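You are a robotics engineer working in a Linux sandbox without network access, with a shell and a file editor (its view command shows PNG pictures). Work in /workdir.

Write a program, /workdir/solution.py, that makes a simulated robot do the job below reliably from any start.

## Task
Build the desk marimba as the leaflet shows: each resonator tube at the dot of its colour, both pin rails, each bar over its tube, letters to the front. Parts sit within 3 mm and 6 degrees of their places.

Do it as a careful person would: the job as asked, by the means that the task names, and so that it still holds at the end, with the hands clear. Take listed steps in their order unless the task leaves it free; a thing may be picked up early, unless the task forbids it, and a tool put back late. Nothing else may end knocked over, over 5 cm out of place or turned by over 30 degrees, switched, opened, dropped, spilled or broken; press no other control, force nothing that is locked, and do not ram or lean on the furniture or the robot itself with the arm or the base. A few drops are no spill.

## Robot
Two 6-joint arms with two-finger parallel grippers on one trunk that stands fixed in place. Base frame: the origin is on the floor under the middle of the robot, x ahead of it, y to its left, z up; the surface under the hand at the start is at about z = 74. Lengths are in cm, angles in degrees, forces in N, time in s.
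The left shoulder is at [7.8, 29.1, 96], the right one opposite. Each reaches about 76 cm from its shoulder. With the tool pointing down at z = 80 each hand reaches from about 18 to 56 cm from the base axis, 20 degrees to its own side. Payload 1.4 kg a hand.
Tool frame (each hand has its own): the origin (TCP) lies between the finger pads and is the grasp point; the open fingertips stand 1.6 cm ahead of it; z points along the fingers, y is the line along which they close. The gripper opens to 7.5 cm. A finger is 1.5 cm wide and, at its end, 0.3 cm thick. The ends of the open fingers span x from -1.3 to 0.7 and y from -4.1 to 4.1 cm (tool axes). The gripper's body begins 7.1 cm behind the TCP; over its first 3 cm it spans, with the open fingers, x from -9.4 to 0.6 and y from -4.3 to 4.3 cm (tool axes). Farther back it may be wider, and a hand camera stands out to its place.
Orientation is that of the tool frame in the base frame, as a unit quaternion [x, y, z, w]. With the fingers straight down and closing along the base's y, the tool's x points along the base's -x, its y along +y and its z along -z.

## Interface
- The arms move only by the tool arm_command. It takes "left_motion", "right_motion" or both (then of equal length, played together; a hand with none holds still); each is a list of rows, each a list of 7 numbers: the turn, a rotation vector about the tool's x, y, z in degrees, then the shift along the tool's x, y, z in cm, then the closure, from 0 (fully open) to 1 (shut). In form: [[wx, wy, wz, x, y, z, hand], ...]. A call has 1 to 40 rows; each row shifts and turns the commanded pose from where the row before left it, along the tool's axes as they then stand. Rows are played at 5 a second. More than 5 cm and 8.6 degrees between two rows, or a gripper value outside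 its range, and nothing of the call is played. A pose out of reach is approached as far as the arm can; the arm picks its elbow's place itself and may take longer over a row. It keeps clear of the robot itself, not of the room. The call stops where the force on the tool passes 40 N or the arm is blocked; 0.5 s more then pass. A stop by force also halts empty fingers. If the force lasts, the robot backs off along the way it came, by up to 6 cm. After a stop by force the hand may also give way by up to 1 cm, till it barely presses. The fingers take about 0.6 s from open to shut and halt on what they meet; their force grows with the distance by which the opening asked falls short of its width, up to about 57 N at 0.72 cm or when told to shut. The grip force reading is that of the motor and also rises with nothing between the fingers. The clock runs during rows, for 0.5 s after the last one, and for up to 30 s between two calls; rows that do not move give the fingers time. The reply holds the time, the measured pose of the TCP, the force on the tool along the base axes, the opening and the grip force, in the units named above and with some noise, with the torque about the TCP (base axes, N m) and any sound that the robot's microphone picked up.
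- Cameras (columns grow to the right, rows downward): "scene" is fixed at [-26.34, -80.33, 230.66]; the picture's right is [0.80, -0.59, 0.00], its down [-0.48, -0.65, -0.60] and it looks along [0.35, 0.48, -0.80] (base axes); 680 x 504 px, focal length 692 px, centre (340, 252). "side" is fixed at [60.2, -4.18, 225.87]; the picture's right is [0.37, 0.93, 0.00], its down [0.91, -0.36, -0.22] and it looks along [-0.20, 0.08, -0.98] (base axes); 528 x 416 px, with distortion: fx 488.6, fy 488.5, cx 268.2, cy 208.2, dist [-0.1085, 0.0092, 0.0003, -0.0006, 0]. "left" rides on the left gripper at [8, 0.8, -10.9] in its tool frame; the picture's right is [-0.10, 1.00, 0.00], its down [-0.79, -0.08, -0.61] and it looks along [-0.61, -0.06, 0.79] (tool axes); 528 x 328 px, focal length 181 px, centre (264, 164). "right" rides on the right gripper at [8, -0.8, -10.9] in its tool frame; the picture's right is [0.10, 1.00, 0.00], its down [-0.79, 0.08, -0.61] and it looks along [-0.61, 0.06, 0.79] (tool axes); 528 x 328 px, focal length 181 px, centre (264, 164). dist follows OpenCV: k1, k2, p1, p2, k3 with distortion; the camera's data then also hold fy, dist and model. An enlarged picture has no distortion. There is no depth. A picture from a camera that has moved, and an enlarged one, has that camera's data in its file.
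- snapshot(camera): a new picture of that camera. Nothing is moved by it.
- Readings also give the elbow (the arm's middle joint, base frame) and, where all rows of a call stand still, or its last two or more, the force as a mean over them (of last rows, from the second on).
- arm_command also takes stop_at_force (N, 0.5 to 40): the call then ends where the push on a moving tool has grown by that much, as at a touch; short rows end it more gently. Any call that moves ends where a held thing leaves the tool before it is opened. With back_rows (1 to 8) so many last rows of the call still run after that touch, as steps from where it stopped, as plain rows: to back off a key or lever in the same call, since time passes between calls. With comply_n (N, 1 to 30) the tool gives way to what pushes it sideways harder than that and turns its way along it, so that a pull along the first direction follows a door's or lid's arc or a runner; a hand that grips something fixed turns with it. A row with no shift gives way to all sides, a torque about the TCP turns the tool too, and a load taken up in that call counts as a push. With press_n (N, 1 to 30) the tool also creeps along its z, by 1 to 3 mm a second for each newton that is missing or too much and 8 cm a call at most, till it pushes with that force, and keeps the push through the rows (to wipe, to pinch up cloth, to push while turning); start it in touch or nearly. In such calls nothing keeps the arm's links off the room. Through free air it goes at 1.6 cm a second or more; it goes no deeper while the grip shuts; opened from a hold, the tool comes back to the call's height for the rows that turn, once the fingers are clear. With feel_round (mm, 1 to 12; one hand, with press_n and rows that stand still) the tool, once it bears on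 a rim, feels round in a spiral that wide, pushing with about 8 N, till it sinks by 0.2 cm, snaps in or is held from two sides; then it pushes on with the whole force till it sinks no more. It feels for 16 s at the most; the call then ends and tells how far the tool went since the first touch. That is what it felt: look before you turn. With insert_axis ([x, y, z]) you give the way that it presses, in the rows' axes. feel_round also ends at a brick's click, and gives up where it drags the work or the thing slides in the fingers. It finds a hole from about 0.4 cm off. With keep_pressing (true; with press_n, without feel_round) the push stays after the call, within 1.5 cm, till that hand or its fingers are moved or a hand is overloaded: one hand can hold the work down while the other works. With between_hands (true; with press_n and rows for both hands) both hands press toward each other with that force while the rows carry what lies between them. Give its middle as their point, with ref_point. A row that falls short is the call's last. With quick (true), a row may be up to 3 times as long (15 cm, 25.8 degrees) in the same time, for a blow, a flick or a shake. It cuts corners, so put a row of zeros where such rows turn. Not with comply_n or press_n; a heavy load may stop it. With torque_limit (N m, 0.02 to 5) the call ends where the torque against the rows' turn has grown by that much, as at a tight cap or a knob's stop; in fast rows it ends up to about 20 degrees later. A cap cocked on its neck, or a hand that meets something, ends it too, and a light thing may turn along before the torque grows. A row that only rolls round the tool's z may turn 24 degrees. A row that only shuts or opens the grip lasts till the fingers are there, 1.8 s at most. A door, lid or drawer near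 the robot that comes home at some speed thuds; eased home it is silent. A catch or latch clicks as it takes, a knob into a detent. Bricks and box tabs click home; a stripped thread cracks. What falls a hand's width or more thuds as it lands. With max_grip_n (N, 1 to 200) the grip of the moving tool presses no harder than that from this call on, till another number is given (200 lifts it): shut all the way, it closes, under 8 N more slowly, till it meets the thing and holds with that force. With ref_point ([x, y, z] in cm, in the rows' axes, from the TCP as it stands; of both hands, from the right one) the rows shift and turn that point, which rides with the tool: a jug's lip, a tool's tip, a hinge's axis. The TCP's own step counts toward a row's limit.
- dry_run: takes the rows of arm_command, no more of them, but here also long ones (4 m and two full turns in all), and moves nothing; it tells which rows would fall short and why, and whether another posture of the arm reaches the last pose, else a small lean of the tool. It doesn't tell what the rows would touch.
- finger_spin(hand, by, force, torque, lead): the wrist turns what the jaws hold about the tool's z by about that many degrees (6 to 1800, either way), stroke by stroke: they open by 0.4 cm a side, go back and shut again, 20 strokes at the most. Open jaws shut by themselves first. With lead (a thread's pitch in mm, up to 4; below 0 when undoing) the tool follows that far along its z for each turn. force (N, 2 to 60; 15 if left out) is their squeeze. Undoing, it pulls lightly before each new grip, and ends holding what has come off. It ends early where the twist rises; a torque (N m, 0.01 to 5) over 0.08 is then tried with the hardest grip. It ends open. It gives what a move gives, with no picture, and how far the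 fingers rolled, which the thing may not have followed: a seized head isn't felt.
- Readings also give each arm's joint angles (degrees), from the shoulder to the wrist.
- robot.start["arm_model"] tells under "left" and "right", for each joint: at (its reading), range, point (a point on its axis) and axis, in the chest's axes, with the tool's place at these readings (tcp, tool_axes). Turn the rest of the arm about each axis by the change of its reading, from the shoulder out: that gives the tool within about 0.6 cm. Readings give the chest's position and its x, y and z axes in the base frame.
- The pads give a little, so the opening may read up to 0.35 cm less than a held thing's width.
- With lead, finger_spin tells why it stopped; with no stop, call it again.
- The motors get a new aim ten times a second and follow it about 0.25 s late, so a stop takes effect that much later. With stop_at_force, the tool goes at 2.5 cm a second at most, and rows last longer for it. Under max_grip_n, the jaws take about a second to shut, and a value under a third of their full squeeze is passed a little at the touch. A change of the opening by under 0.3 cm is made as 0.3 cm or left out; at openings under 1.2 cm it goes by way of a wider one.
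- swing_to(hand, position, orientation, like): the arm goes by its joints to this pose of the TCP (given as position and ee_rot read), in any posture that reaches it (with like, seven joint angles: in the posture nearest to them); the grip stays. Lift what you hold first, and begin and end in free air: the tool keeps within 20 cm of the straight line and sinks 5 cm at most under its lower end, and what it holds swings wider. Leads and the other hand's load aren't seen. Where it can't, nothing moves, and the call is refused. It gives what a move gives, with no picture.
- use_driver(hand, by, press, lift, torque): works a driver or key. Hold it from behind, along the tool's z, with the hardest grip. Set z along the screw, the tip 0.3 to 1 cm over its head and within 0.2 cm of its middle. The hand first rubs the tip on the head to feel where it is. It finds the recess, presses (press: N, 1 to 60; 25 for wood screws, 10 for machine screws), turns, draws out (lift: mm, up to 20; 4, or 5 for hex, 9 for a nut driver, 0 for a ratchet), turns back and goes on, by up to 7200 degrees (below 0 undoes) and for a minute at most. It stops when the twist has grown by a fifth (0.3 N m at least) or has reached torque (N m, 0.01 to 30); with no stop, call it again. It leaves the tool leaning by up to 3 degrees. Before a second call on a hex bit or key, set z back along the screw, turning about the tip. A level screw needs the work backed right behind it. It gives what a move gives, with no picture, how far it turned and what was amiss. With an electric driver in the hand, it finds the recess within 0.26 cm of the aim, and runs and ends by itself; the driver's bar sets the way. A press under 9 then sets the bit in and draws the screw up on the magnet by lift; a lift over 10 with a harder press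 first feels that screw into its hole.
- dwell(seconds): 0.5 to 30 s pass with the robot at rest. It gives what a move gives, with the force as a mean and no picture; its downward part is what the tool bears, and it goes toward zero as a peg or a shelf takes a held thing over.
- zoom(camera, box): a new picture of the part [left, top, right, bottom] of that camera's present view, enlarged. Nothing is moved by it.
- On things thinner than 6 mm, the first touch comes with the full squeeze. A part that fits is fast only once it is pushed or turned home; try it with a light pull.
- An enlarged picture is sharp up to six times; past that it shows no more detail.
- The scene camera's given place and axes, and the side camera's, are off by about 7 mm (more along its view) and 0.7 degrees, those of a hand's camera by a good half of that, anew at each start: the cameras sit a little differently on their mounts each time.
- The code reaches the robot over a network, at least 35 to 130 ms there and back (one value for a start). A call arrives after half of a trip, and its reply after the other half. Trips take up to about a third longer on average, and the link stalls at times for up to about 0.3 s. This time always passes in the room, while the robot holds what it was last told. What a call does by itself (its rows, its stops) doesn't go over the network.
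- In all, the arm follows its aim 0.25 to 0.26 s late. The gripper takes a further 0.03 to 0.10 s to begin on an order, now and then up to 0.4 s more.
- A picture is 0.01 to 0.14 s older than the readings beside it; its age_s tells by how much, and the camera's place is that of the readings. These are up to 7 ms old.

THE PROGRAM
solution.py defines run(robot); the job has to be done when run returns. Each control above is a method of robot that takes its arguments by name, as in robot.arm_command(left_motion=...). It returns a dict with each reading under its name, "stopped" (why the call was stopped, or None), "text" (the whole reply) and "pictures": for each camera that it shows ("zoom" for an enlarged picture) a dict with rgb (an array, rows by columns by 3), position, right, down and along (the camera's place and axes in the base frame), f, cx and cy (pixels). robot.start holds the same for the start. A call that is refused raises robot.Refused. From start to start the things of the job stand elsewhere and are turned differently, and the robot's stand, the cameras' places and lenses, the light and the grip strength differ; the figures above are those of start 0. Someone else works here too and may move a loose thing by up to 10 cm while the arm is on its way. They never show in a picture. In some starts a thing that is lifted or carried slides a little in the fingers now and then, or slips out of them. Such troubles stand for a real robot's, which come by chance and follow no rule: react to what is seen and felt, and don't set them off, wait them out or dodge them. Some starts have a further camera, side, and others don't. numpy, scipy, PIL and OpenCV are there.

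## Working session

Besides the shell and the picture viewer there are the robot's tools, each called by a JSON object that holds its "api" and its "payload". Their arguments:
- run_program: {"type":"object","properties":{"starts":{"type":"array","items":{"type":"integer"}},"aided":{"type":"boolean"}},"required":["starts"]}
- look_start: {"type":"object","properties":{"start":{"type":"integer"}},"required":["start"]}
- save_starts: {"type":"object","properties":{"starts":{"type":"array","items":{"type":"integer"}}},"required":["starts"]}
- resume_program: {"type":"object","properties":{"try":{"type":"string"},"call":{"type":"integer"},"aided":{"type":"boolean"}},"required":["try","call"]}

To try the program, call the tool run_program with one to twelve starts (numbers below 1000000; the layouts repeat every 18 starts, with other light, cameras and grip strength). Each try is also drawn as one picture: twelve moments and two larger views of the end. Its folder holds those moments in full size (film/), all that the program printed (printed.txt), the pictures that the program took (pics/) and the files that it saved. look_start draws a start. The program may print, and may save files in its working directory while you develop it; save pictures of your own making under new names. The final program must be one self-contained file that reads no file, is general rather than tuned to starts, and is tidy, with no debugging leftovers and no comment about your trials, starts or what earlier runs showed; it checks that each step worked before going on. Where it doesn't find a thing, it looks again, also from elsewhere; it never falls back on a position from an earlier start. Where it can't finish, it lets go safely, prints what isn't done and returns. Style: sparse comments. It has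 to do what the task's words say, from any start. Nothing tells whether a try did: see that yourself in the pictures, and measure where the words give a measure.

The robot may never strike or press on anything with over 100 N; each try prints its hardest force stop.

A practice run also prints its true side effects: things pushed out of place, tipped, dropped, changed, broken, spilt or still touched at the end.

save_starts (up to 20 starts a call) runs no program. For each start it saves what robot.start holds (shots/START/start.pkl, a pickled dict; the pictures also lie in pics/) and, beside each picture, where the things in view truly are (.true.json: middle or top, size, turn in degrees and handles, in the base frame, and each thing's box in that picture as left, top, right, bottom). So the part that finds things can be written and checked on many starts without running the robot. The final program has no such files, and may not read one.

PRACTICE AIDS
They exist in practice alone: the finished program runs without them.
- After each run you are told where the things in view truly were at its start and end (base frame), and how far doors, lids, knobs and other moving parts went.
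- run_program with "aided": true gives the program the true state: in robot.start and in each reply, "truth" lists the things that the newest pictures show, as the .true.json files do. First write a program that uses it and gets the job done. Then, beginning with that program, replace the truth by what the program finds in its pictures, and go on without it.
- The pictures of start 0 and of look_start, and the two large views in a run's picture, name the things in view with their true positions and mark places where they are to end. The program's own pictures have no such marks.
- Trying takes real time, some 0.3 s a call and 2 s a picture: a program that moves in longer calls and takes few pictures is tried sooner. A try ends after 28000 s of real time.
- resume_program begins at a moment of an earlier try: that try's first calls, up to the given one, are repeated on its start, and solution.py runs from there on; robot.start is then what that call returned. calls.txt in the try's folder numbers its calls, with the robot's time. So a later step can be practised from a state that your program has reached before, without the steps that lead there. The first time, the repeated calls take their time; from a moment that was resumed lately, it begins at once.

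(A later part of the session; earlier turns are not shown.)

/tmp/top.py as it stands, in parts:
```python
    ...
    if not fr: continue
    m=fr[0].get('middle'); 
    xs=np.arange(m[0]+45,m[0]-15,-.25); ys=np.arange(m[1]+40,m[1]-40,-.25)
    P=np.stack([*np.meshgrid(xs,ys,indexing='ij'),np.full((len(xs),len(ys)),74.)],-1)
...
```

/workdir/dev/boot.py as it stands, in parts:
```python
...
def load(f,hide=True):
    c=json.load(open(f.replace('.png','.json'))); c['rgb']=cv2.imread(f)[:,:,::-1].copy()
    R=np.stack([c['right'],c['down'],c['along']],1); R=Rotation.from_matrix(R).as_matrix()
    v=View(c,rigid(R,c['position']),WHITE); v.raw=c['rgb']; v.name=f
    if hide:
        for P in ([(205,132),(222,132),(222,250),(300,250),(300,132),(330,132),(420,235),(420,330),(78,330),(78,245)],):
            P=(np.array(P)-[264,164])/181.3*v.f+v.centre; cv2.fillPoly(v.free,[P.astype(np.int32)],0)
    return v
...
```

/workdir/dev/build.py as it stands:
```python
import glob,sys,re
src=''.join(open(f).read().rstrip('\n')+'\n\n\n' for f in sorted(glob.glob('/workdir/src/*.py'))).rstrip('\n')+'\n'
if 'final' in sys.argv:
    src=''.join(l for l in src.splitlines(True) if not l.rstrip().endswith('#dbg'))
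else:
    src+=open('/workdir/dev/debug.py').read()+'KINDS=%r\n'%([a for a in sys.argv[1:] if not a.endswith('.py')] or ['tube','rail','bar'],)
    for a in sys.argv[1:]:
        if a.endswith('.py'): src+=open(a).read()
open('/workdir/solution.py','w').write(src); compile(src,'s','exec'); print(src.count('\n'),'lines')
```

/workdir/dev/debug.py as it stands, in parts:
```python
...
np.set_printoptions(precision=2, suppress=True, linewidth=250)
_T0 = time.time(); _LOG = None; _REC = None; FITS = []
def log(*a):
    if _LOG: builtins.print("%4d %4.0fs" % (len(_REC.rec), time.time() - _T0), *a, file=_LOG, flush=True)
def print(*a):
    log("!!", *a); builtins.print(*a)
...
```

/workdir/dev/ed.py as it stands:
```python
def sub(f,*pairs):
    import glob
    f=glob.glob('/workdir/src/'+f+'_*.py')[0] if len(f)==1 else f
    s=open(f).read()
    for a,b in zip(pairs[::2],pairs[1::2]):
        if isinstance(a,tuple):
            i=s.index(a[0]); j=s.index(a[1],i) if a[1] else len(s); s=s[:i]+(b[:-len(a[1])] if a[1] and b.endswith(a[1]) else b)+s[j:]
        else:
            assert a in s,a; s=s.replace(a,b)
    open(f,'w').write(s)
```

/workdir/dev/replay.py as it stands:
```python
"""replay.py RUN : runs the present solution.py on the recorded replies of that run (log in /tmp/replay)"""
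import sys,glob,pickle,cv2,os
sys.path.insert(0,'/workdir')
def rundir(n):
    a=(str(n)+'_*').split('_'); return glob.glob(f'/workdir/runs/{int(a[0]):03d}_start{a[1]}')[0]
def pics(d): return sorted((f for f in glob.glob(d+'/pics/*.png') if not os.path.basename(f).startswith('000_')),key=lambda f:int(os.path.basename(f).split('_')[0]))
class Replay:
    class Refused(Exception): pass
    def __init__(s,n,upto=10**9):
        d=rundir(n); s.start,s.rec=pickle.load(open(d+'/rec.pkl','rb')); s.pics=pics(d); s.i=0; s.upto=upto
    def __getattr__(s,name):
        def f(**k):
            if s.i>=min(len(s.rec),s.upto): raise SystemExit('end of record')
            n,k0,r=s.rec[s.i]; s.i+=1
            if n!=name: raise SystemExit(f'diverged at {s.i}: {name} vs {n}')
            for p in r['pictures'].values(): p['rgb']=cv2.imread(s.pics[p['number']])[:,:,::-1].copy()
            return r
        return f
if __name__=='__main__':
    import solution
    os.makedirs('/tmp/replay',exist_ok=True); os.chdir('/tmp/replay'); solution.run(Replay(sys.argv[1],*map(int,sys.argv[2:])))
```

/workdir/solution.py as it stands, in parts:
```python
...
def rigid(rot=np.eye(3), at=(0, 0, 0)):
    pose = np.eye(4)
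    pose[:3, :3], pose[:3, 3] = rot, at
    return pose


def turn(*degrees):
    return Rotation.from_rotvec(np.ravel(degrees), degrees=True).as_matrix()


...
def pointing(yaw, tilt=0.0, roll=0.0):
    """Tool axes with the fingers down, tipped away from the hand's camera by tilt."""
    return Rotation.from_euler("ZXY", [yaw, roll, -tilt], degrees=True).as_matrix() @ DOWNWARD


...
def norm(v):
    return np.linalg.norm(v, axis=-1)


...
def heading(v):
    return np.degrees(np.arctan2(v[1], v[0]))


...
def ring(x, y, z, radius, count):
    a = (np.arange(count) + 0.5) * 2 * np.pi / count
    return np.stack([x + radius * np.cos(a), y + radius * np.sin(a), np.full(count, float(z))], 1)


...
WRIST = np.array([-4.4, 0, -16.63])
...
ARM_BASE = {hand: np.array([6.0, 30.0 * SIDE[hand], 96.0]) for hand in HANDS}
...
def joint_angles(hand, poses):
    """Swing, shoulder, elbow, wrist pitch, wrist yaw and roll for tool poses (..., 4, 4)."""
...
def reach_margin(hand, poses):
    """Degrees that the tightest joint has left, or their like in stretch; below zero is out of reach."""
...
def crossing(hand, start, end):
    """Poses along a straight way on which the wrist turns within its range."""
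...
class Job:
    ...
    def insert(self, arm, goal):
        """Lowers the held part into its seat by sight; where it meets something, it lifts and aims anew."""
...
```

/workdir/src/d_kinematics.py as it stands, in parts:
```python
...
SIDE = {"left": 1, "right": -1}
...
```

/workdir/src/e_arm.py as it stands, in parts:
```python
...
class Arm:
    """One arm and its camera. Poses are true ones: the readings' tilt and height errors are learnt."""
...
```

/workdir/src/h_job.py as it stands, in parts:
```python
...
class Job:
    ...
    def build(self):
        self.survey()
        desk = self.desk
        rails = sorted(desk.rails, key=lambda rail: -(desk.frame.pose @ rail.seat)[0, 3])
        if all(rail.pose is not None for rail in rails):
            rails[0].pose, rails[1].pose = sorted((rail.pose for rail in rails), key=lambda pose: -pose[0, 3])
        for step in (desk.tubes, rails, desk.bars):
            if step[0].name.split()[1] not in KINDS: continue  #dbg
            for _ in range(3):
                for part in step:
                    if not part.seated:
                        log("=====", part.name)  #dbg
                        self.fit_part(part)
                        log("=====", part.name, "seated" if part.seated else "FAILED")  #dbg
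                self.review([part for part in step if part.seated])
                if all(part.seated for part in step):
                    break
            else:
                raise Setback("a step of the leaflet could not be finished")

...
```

```bash
cd /workdir; ls shots | head -30; ls shots/0 shots/0/pics; python3 -c "
import json
d=json.load(open('shots/0/pics/000_scene.true.json'))
print(type(d), d.keys() if isinstance(d,dict) else len(d))
print(json.dumps(d)[:2500])
"; cat dev/data.py
```

```text
0
1
10
11
12
13
14
15
16
17
2
3
4
5
6
7
8
9
shots/0:
pics
start.pkl

shots/0/pics:
000_left.json
000_left.png
000_left.true.json
000_right.json
000_right.png
000_right.true.json
000_scene.json
000_scene.png
000_scene.true.json
000_side.json
000_side.png
000_side.true.json
<class 'dict'> dict_keys(['time_s', 'things'])
{"time_s": 0.0, "things": [{"name": "marimba frame", "centre": [44.8, 10.1, 78.9], "size": [37.0, 15.2, 9.8], "yaw": 86.0, "tilt": 0, "foot_top_z": [74.0, 83.8], "box": [301, 197, 414, 315]}, {"name": "resonator tube", "centre": [17.8, 45.5, 77.7], "size": [3.6, 3.6, 7.4], "yaw": -97.0, "tilt": 0, "foot_top_z": [74.0, 81.3], "box": [200, 201, 210, 216]}, {"name": "tone bar", "centre": [39.0, -20.8, 74.7], "size": [3.4, 20.5, 1.5], "yaw": -90.0, "tilt": 0, "foot_top_z": [74.0, 75.5], "box": [370, 318, 440, 371]}, {"name": "resonator tube", "centre": [32.1, -14.3, 77.2], "size": [3.6, 3.6, 6.5], "yaw": -78.0, "tilt": 0, "foot_top_z": [74.0, 80.5], "box": [363, 323, 377, 346]}, {"name": "tone bar", "centre": [38.1, 40.0, 74.7], "size": [3.4, 19.8, 1.5], "yaw": -89.0, "tilt": 0, "foot_top_z": [74.0, 75.5], "box": [243, 195, 291, 221]}, {"name": "resonator tube", "centre": [23.5, 33.5, 76.8], "size": [3.6, 3.6, 5.7], "yaw": -90.0, "tilt": 0, "foot_top_z":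 [74.0, 79.7], "box": [236, 222, 249, 243]}, {"name": "tone bar", "centre": [42.7, 45.8, 74.7], "size": [3.4, 19.1, 1.5], "yaw": -88.0, "tilt": 0, "foot_top_z": [74.0, 75.5], "box": [252, 186, 271, 202]}, {"name": "resonator tube", "centre": [30.9, -30.7, 76.6], "size": [3.6, 3.6, 5.3], "yaw": -103.0, "tilt": 0, "foot_top_z": [74.0, 79.3], "box": [399, 375, 414, 396]}, {"name": "tone bar", "centre": [39.7, -38.0, 74.7], "size": [3.4, 18.4, 1.5], "yaw": -97.0, "tilt": 0, "foot_top_z": [74.0, 75.5], "box": [417, 369, 487, 416]}, {"name": "resonator tube", "centre": [21.6, 53.2, 76.3], "size": [3.6, 3.6, 4.6], "yaw": -123.0, "tilt": 0, "foot_top_z": [74.0, 78.6], "box": [199, 187, 209, 202]}, {"name": "tone bar", "centre": [45.3, -14.0, 74.7], "size": [3.4, 17.7, 1.5], "yaw": -84.0, "tilt": 0, "foot_top_z": [74.0, 75.5], "box": [379, 290, 435, 338]}, {"name": "resonator tube", "centre": [20.8, -16.0, 76.0], "size": [3.6, 3.6, 4.0], "yaw": -78.0, "tilt": 0, "foot_top_z": [74.0, 78.0], "box": [336, 355, 345, 374]}, {"name": "tone bar", "centre": [43.2, 55.6, 74.7], "size": [3.4, 17.0, 1.5], "yaw": -77.0, "tilt": 0, "foot_top_z": [74.0, 75.5], "box": [237, 149, 283, 182]}, {"name": "resonator tube", "centre": [25.9, 45.8, 75.7], "size": [3.6, 3.6, 3.5], "yaw": -69.0, "tilt": 0, "foot_top_z": [74.0, 77.5], "box": [222, 197, 234, 212]}, {"name": "tone bar", "centre": [35.2, 34.6, 74.7], "size": [3.4, 16.3, 1.5], "yaw": -90.0, "tilt": 0, "foot_top_z": [74.0, 75.5], "box": [249, 200, 298, 234]}, {"name": "resonator tube"
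"""helpers on recorded runs"""
import sys,pickle,cv2,numpy as np,functools,glob
sys.path[:0]=['/workdir','/workdir/dev']
from replay import rundir,pics
import solution as S
S.note_fit=lambda *a:None
class Run:
    def __init__(s,name):
        s.name=name; d=rundir(name); s.P=pics(d); s.F=pickle.load(open(d+'/fits.pkl','rb')); s.start,s.rec=pickle.load(open(d+'/rec.pkl','rb'))
        if int(name.split('_')[0])<=13:
            Q=S.planar(0,0,0,-90); cv=lambda L:[(k,p@Q if k[2]==S.FELT else p) for k,p in L]
            for f in s.F:
                f['others']=cv(f['others']); f['bodies']=f['bodies'][:1]+cv(f['bodies'][1:])
                if 'rail' in f['name']: f['pose']=f['pose']@Q
        s.meta={p['number']:p for _,_,r in s.rec for p in r['pictures'].values()}
    def view(s,n,pose,white,hidden):
        v=S.View({**s.meta[n],'rgb':cv2.imread(s.P[n])[:,:,::-1]},pose,white)
        for h in hidden: cv2.fillConvexPoly(v.free,h,0)
        return v
    def views(s,f): return [s.view(*v) for v in f['views']]
    def at(s,call,name=''):
        c=min((f['call'] for f in s.F if name in f['name']),key=lambda c:abs(c-call))
        return [f for f in s.F if f['call']==c and name in f['name']]
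    def desk(s,f):
        """the map as it was at that fit"""
        D=S.Desk(); body=next(b for b in [D.frame,*D.parts] if b.name==f['name']); used={body}
        def take(k):
            b=next(b for b in [D.frame,*D.parts] if S._KEY(b.solids)[1:]==k[1:] and b not in used); used.add(b); return b
        for k,p in f['others']: take(k).pose=p
        body.pose=f['pose']
        for k,p in f['bodies'][1:]:
            b=take(k); b.pose=f['pose']@p
        if D.frame.pose is not None:
            a,b=D.rails
            near=lambda x,y: x.pose is not None and np.linalg.norm((D.frame.pose@y.seat-x.pose)[:3,3])<.01
            if near(a,b) or near(b,a): a.pose,b.pose=b.pose,a.pose; body={a:b,b:a}.get(body,body)
            for b in D.parts: b.seated=near(b,b)
        return D,body
def draw(v,bodies,others,sc=1,box=None,text=''):
    im=np.clip(v.rgb[...,::-1]*170,0,255).astype(np.uint8); im=(255*(im/255.)**.75).astype(np.uint8)
    ed=S.visible_edges(v,bodies,others); Q=v.project(ed.points); o=np.zeros(2)
    if box:
        c=(Q.min(0)+Q.max(0))/2; h=np.ptp(Q,axis=0).max()/2+8; sc=box/2/h; o=c-h
        im=cv2.warpAffine(im,np.array([[sc,0,(.5-o[0])*sc-.5],[0,sc,(.5-o[1])*sc-.5]]),(box,box),flags=cv2.INTER_CUBIC)
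    else: im=cv2.resize(im,None,fx=sc,fy=sc,interpolation=cv2.INTER_CUBIC)
    if len(Q):
        off,su=S.match_edges(v,ed,3)
        for q,e,s in zip((Q-o)*sc,off,su):
            cv2.circle(im,(int((q[0]-.5)*16),int((q[1]-.5)*16)),16,(0,255,0) if s>.12 and abs(e)<1.2 else (0,255,255) if s>.12 else (0,0,255),-1,cv2.LINE_AA,4)
    cv2.putText(im,text,(3,12),0,.4,(255,255,0)); return im
def sheet(ims,cols):
    while len(ims)%cols: ims.append(ims[0]*0)
    cv2.imwrite('/tmp/a.png',np.vstack([np.hstack(ims[i:i+cols]) for i in range(0,len(ims),cols)]))
```

```bash
cd /workdir; python3 - <<'E'
import json,glob,collections
names=collections.Counter()
for s in range(18):
    seen={}
    for f in glob.glob(f'shots/{s}/pics/*.true.json'):
        for t in json.load(open(f))['things']:
            if t['name'] not in ('resonator tube','tone bar'): seen[t['name'],tuple(t.get('centre',()))]=t
    fr=[t for t in seen.values() if 'frame' in t['name']][0]
    print(s,fr['centre'],fr['yaw'],[(t['name'],t.get('centre'),t.get('size'),t.get('yaw')) for t in seen.values() if 'frame' not in t['name'] and 'rail' not in t['name']])
E
sed -i "s/m=fr\[0\].get('middle'); /m=np.array(fr[0]['centre'])/; s/xs=np.arange(m\[0\]+45,m\[0\]-15,-.25); ys=np.arange(m\[1\]+40,m\[1\]-40,-.25)/xs=m[0]+45-.25*np.arange(240); ys=m[1]+40-.25*np.arange(320)/" /tmp/top.py; python3 /tmp/top.py && echo ok
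```

```text
0 [44.8, 10.1, 78.9] 86.0 []
1 [47.0, 4.7, 78.9] -93.0 []
2 [47.3, -4.7, 78.9] -90.0 []
3 [50.0, 16.1, 78.9] -88.0 []
4 [42.2, 9.0, 78.9] -82.0 []
5 [48.3, 10.9, 78.9] -96.0 []
6 [44.9, 4.6, 78.9] -112.0 []
7 [37.7, 1.0, 78.9] -90.0 []
8 [47.2, 15.8, 78.9] -98.0 []
9 [47.8, -1.9, 78.9] -91.0 []
10 [48.6, -0.5, 78.9] -84.0 []
11 [44.4, 0.7, 78.9] -102.0 []
12 [47.9, -0.7, 78.9] -87.0 []
13 [39.8, 9.8, 78.9] -94.0 []
14 [49.2, 8.9, 78.9] -97.0 []
15 [50.5, 10.4, 78.9] 102.0 []
16 [43.2, 16.1, 78.9] -84.0 []
17 [48.8, -5.3, 78.9] -92.0 []
ok
```

View /tmp/a.png

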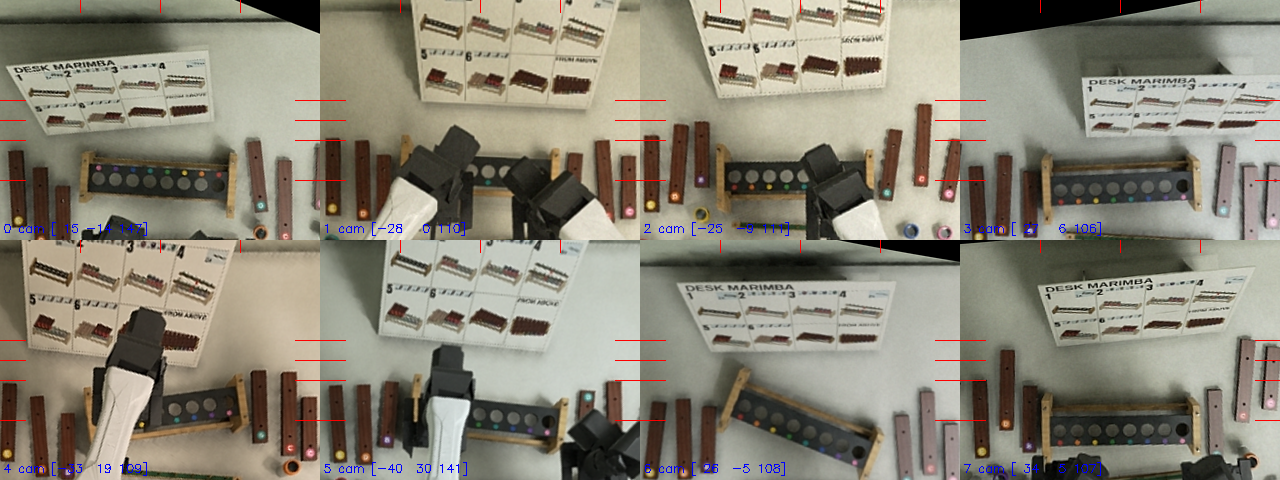

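```bash
cd /workdir; python3 - <<'E'
import sys; sys.path.insert(0,'dev')
from ed import sub
sub('b','holds[::2]','holds[::4]')
sub('f','bar.key','bar.lies[0].key')
sub('d',('def crossing','def finger'),'''def crossing(hand, start, end):
    """Poses along a straight way on which the wrist's joints turn evenly, and so within their range."""
    ends = joint_angles(hand, np.array([start, end]))
    wrists = np.c_[ends[:, 1:4].sum(1), -ends[:, 4], ends[:, 5]]
    count = 2 + int(max(norm(end[:3, 3] - start[:3, 3]) / 3, norm(wrists[1] - wrists[0]) / 6))
    poses = []
    for at, angles in zip(np.linspace(start[:3, 3], end[:3, 3], count), np.linspace(*wrists, count)):
        rot, out = Rotation.from_euler("YXZ", angles, degrees=True).as_matrix(), (at - ARM_BASE[hand])[:2]
        aside = np.degrees(np.arcsin(np.clip(rot[1] @ WRIST / norm(out), -1, 1)))
        poses.append(rigid(turn(0, 0, heading(out) + aside) @ rot, at))
    return poses


''', 'ring(-4.4, 0, -14, 5, 6),\n', '*(ring(-4.4, 0, z, 5, 6) for z in (-14, -19, -24)),\n')
E
python3 dev/build.py; python3 - <<'E'
import sys; sys.path.insert(0,'/workdir')
from solution import *
import builtins; print=builtins.print
rng=np.random.default_rng(0); worst=0;n=0
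while n<200:
    a,b=[rigid(pointing(rng.uniform(-180,180),rng.uniform(-80,80),rng.uniform(-10,10)),rng.uniform((20,-10,76),(50,50,100))) for _ in range(2)]
    if reach_margin('left',np.array([a,b])).min()<0: continue
    n+=1; c=crossing('left',a,b); worst=max(worst,abs(c[0]-a).max(),abs(c[-1]-b).max())
print(worst)
E
```

```text
1630 lines
1.2212453270876722e-15
```

```bash
cd /workdir; python3 - <<'E'
import sys; sys.path.insert(0,'dev')
from ed import sub
sub('g','index = np.flatnonzero(reach_margin(arm.hand, tools) > -10)','index = np.flatnonzero((reach_margin(arm.hand, tools) > -10) & (SIDE[arm.hand] * tools[:, 1, 3] > -22))')
E
python3 dev/build.py; (timeout 550 python3 dev/plansim.py 6 0 1 2 3 4 5 6 7 8 > /tmp/p1.txt 2>&1 &); timeout 550 python3 dev/plansim.py 6 9 10 11 12 13 14 15 16 17 > /tmp/p2.txt 2>&1; sleep 5; cat /tmp/p1.txt /tmp/p2.txt | cut -c1-700
```

```text
1630 lines
0 moves 27 29s 
1 moves 19 5s 
2 moves 21 8s 
3 moves 20 9s 
4 moves 19 4s yelT l[(18 35 79 y2 t-20) c7>(41 14 83 y-97 t-20) c4]
5 moves 21 13s 
6 moves 22 12s purT l[(18 35 77 y-9 t-20) c6>(41 -4 83 y53 t-20) c5]
7 moves 18 5s purB l[(38 23 76 y-1 t10 r-8) c3>(37 -9 85 y0 t10 r-8) c22]
8 moves 21 10s 
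9 moves 20 10s 
10 moves 20 14s bluB l[(46 45 75 y10 t34) c0>(46 -6 85 y6 t34) c6]
11 moves 19 5s purT l[(19 25 77 y22 t-20) c0>(42 -9 83 y63 t-20) c7]
12 moves 21 9s 
13 moves 19 3s greB r[(47 -33 75 y-4 t34) c0>(39 11 85 y-4 t34) c6]
14 moves 20 9s teaB r[(46 -15 75 y-2 t34) c0>(45 7 85 y-7 t34) c6]
15 moves 26 40s 
16 moves 21 10s 
17 moves 21 13s 
```

```bash
cd /workdir; (timeout 550 python3 dev/plansim.py fall tube 3 0 3 6 7 12 > /tmp/p1.txt 2>&1 &); (timeout 270 python3 dev/plansim.py fall rail 2 0 3 6 7 12; timeout 270 python3 dev/plansim.py fall bar 2 0 3 7) > /tmp/p2.txt 2>&1; sleep 5; cat /tmp/p1.txt /tmp/p2.txt | cut -c1-330
```

```text
0 teal tube 1 n 2 worst 2 4s  l[(22 48 76 y105 t-0) c2>(36 16 76 y-90 t-0) c1 tip0] l[(36 17 76 y-90 t34) c1>(24 55 78 y180 t-53) c1 tip0] 
0 blue tube 2 n 4 worst 1 7s  r[(19 -19 76 y23 t-28) c1>(29 -28 76 y0 t-28) c0 tip0] r[(28 -29 76 y75 t41) c1>(23 -15 76 y-30 t-32) c0 tip20] r[(22 -15 76 y-30 t-0) c1>(32 4 76 y90 t-0) c0 tip0] r[(32 3 76 y90 t41) c1>(22 -16 78 y-0 t-38) c0 tip8] 
0 purple tube 2 n 4 worst 1 7s  l[(18 45 76 y76 t-0) c0>(36 19 76 y-105 t0) c1 tip0] l[(35 19 76 y-45 t41) c0>(23 25 76 y-0 t-32) c0 tip20] l[(23 25 76 y-0 t-10) c0>(26 49 76 y-0 t-10) c0 tip0] l[(25 49 76 y-0 t34) c1>(22 43 77 y60 t-45) c0 tip8] 
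3 red tube 2 n 2 worst 1 1s  l[(20 62 76 y73 t34) c0>(39 20 77 y-90 t-39) c1 tip20] l[(39 20 76 y-90 t10) c1>(28 50 81 y135 t-69) c1 tip8] 
3 orange tube 1 n 1 worst 3 1s  l[(25 -11 76 y-84 t20) c3>(28 50 80 y135 t-59) c1 tip8] 
3 purple tube 2 n 2 worst 2 3s  l[(23 48 76 y-3 t34) c1>(39 16 76 y-90 t-39) c0 tip20] l[(39 17 76 y90 t-28) c2>(39 8 77 y-45 t51) c1 tip8] 
0 rear rail 1 n 1 worst 5 1s  l[(22 8 76 y-1 t-10) c0>(32 7 78 y-0 t62) c5 tip18] 
0 rear rail 1 n 1 worst 5 1s  l[(24 8 76 y10 t-10) c0>(32 7 78 y-0 t62) c5 tip18] 
3 rear rail 1 n 1 worst 2 1s  l[(33 5 76 y-24 t-20) c2>(36 10 78 y-0 t52) c2 tip18] 
3 front rail 1 n 1 worst 1 1s  l[(26 11 76 y-17 t-20) c1>(36 14 78 y-0 t52) c1 tip18] 
6 rear rail 1 n 1 worst 2 1s  l[(27 8 76 y5 t-20) c2>(34 8 78 y-30 t52) c1 tip18] 
6 front rail 1 n 1 worst 1 1s  l[(25 12 76 y12 t-20) c1>(34 8 78 y-30 t52) c1 tip18] 
7 front rail 1 n 3 worst 28 2s  r[(18 -2 76 y0 t-10) c2>(22 0 76 y-0 t-10) c2 tip0] r[(21 -3 76 y-0 t10) c8>(25 16 76 y180 t10) c5 tip0] r[(25 16 76 y180 t20) c28>(22 -33 78 y-0 t-52) c0 tip18] 
7 front rail 1 n 2 worst 28 2s  r[(21 -7 76 y4 t-0) c3>(25 8 76 y-0 t-0) c4 tip0] r[(25 16 76 y180 t20) c28>(22 -33 78 y-0 t-52) c0 tip18] 
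12 rear rail 1 n 2 worst 5 3s  r[(34 6 76 y7 t10) c0>(32 -7 76 y-0 t10) c0 tip0] r[(32 -7 76 y-0 t-10) c2>(32 -1 78 y15 t62) c5 tip18] 
12 front rail 1 n 1 worst 1 1s  l[(21 5 76 y-5 t-20) c1>(36 -7 78 y-0 t52) c1 tip18] 
0 blue bar 1 n 1 worst 2 1s  l[(36 52 75 y12 t34) c1>(23 16 88 y60 t106) c2 tip72] 
0 purple bar 1 n 1 worst 1 1s  l[(44 33 75 y10 t-10) c1>(46 -17 87 y-15 t-82) c1 tip-72] 
3 red bar 1 n 1 worst 1 1s  l[(36 -16 75 y-3 t34) c1>(25 22 92 y90 t106) c1 tip-72] 
3 purple bar 1 n 1 worst 2 1s  l[(42 40 75 y-2 t27) c0>(25 22 88 y90 t99) c2 tip-72] 
7 blue bar 1 n 1 worst 4 1s  l[(44 41 75 y-30 t-20) c4>(26 -20 88 y-75 t-92) c0 tip72] 
7 pink bar 1 n 1 worst 1 1s  r[(45 -37 75 y-8 t34) c1>(24 -20 87 y-75 t106) c1 tip-72] 
```

```bash
cd /workdir; cat > dev/x_drop.py <<'E'
import os
_rng = np.random.default_rng(int.from_bytes(os.urandom(4), "little"))
DROPS = set()
_travel, _cmd = Arm.travel, None
class Dropper:
    def __init__(s, robot): s.r = robot; s.armed = False
    def __getattr__(s, n): return getattr(s.r, n)
    def arm_command(s, **k):
        if s.armed:
            key = next(a for a in k if a.endswith("motion")); rows = k[key]
            i = int(_rng.uniform() ** 1.3 * max(len(rows) - 2, 1))
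            for r in rows[i:i + 2]: r[6] = 1 - (s.armed.width + 0.9) / 7.5
            rows += [[0, 0, 0, 0, 0, 0, 1]] * min(4, 40 - len(rows))
            log("!! DROP", s.armed.name, i, len(rows)); s.armed = False
        return s.r.arm_command(**k)
def _t(self, target, level):
    if self.held in DROPS and norm((target - self.pose)[:3, 3]) > 3:
        DROPS.discard(self.held); self.robot.armed = self.held
    return _travel(self, target, level)
Arm.travel = _t
_job = Job.__init__
def _ji(self, robot):
    _job(self, Dropper(robot)); d = self.desk
    DROPS.update([*_rng.choice(d.tubes, NDROP[0], replace=False), *_rng.choice(d.rails, NDROP[1], replace=False), *_rng.choice(d.bars, NDROP[2], replace=False)])
Job.__init__ = _ji
NDROP = (2, 1, 2)
GO_ON = True
E
python3 - <<'E'
import sys; sys.path.insert(0,'/workdir/dev')
from ed import sub
sub('h','''                if all(part.seated for part in step):
                    break
''','''                if all(part.seated for part in step):
                    break
                if GO_ON: break  #dbg
''')
sub('/workdir/dev/debug.py','FITS = []','FITS = []; GO_ON = False')
E
python3 dev/build.py dev/x_drop.py
```

```text
1658 lines
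```

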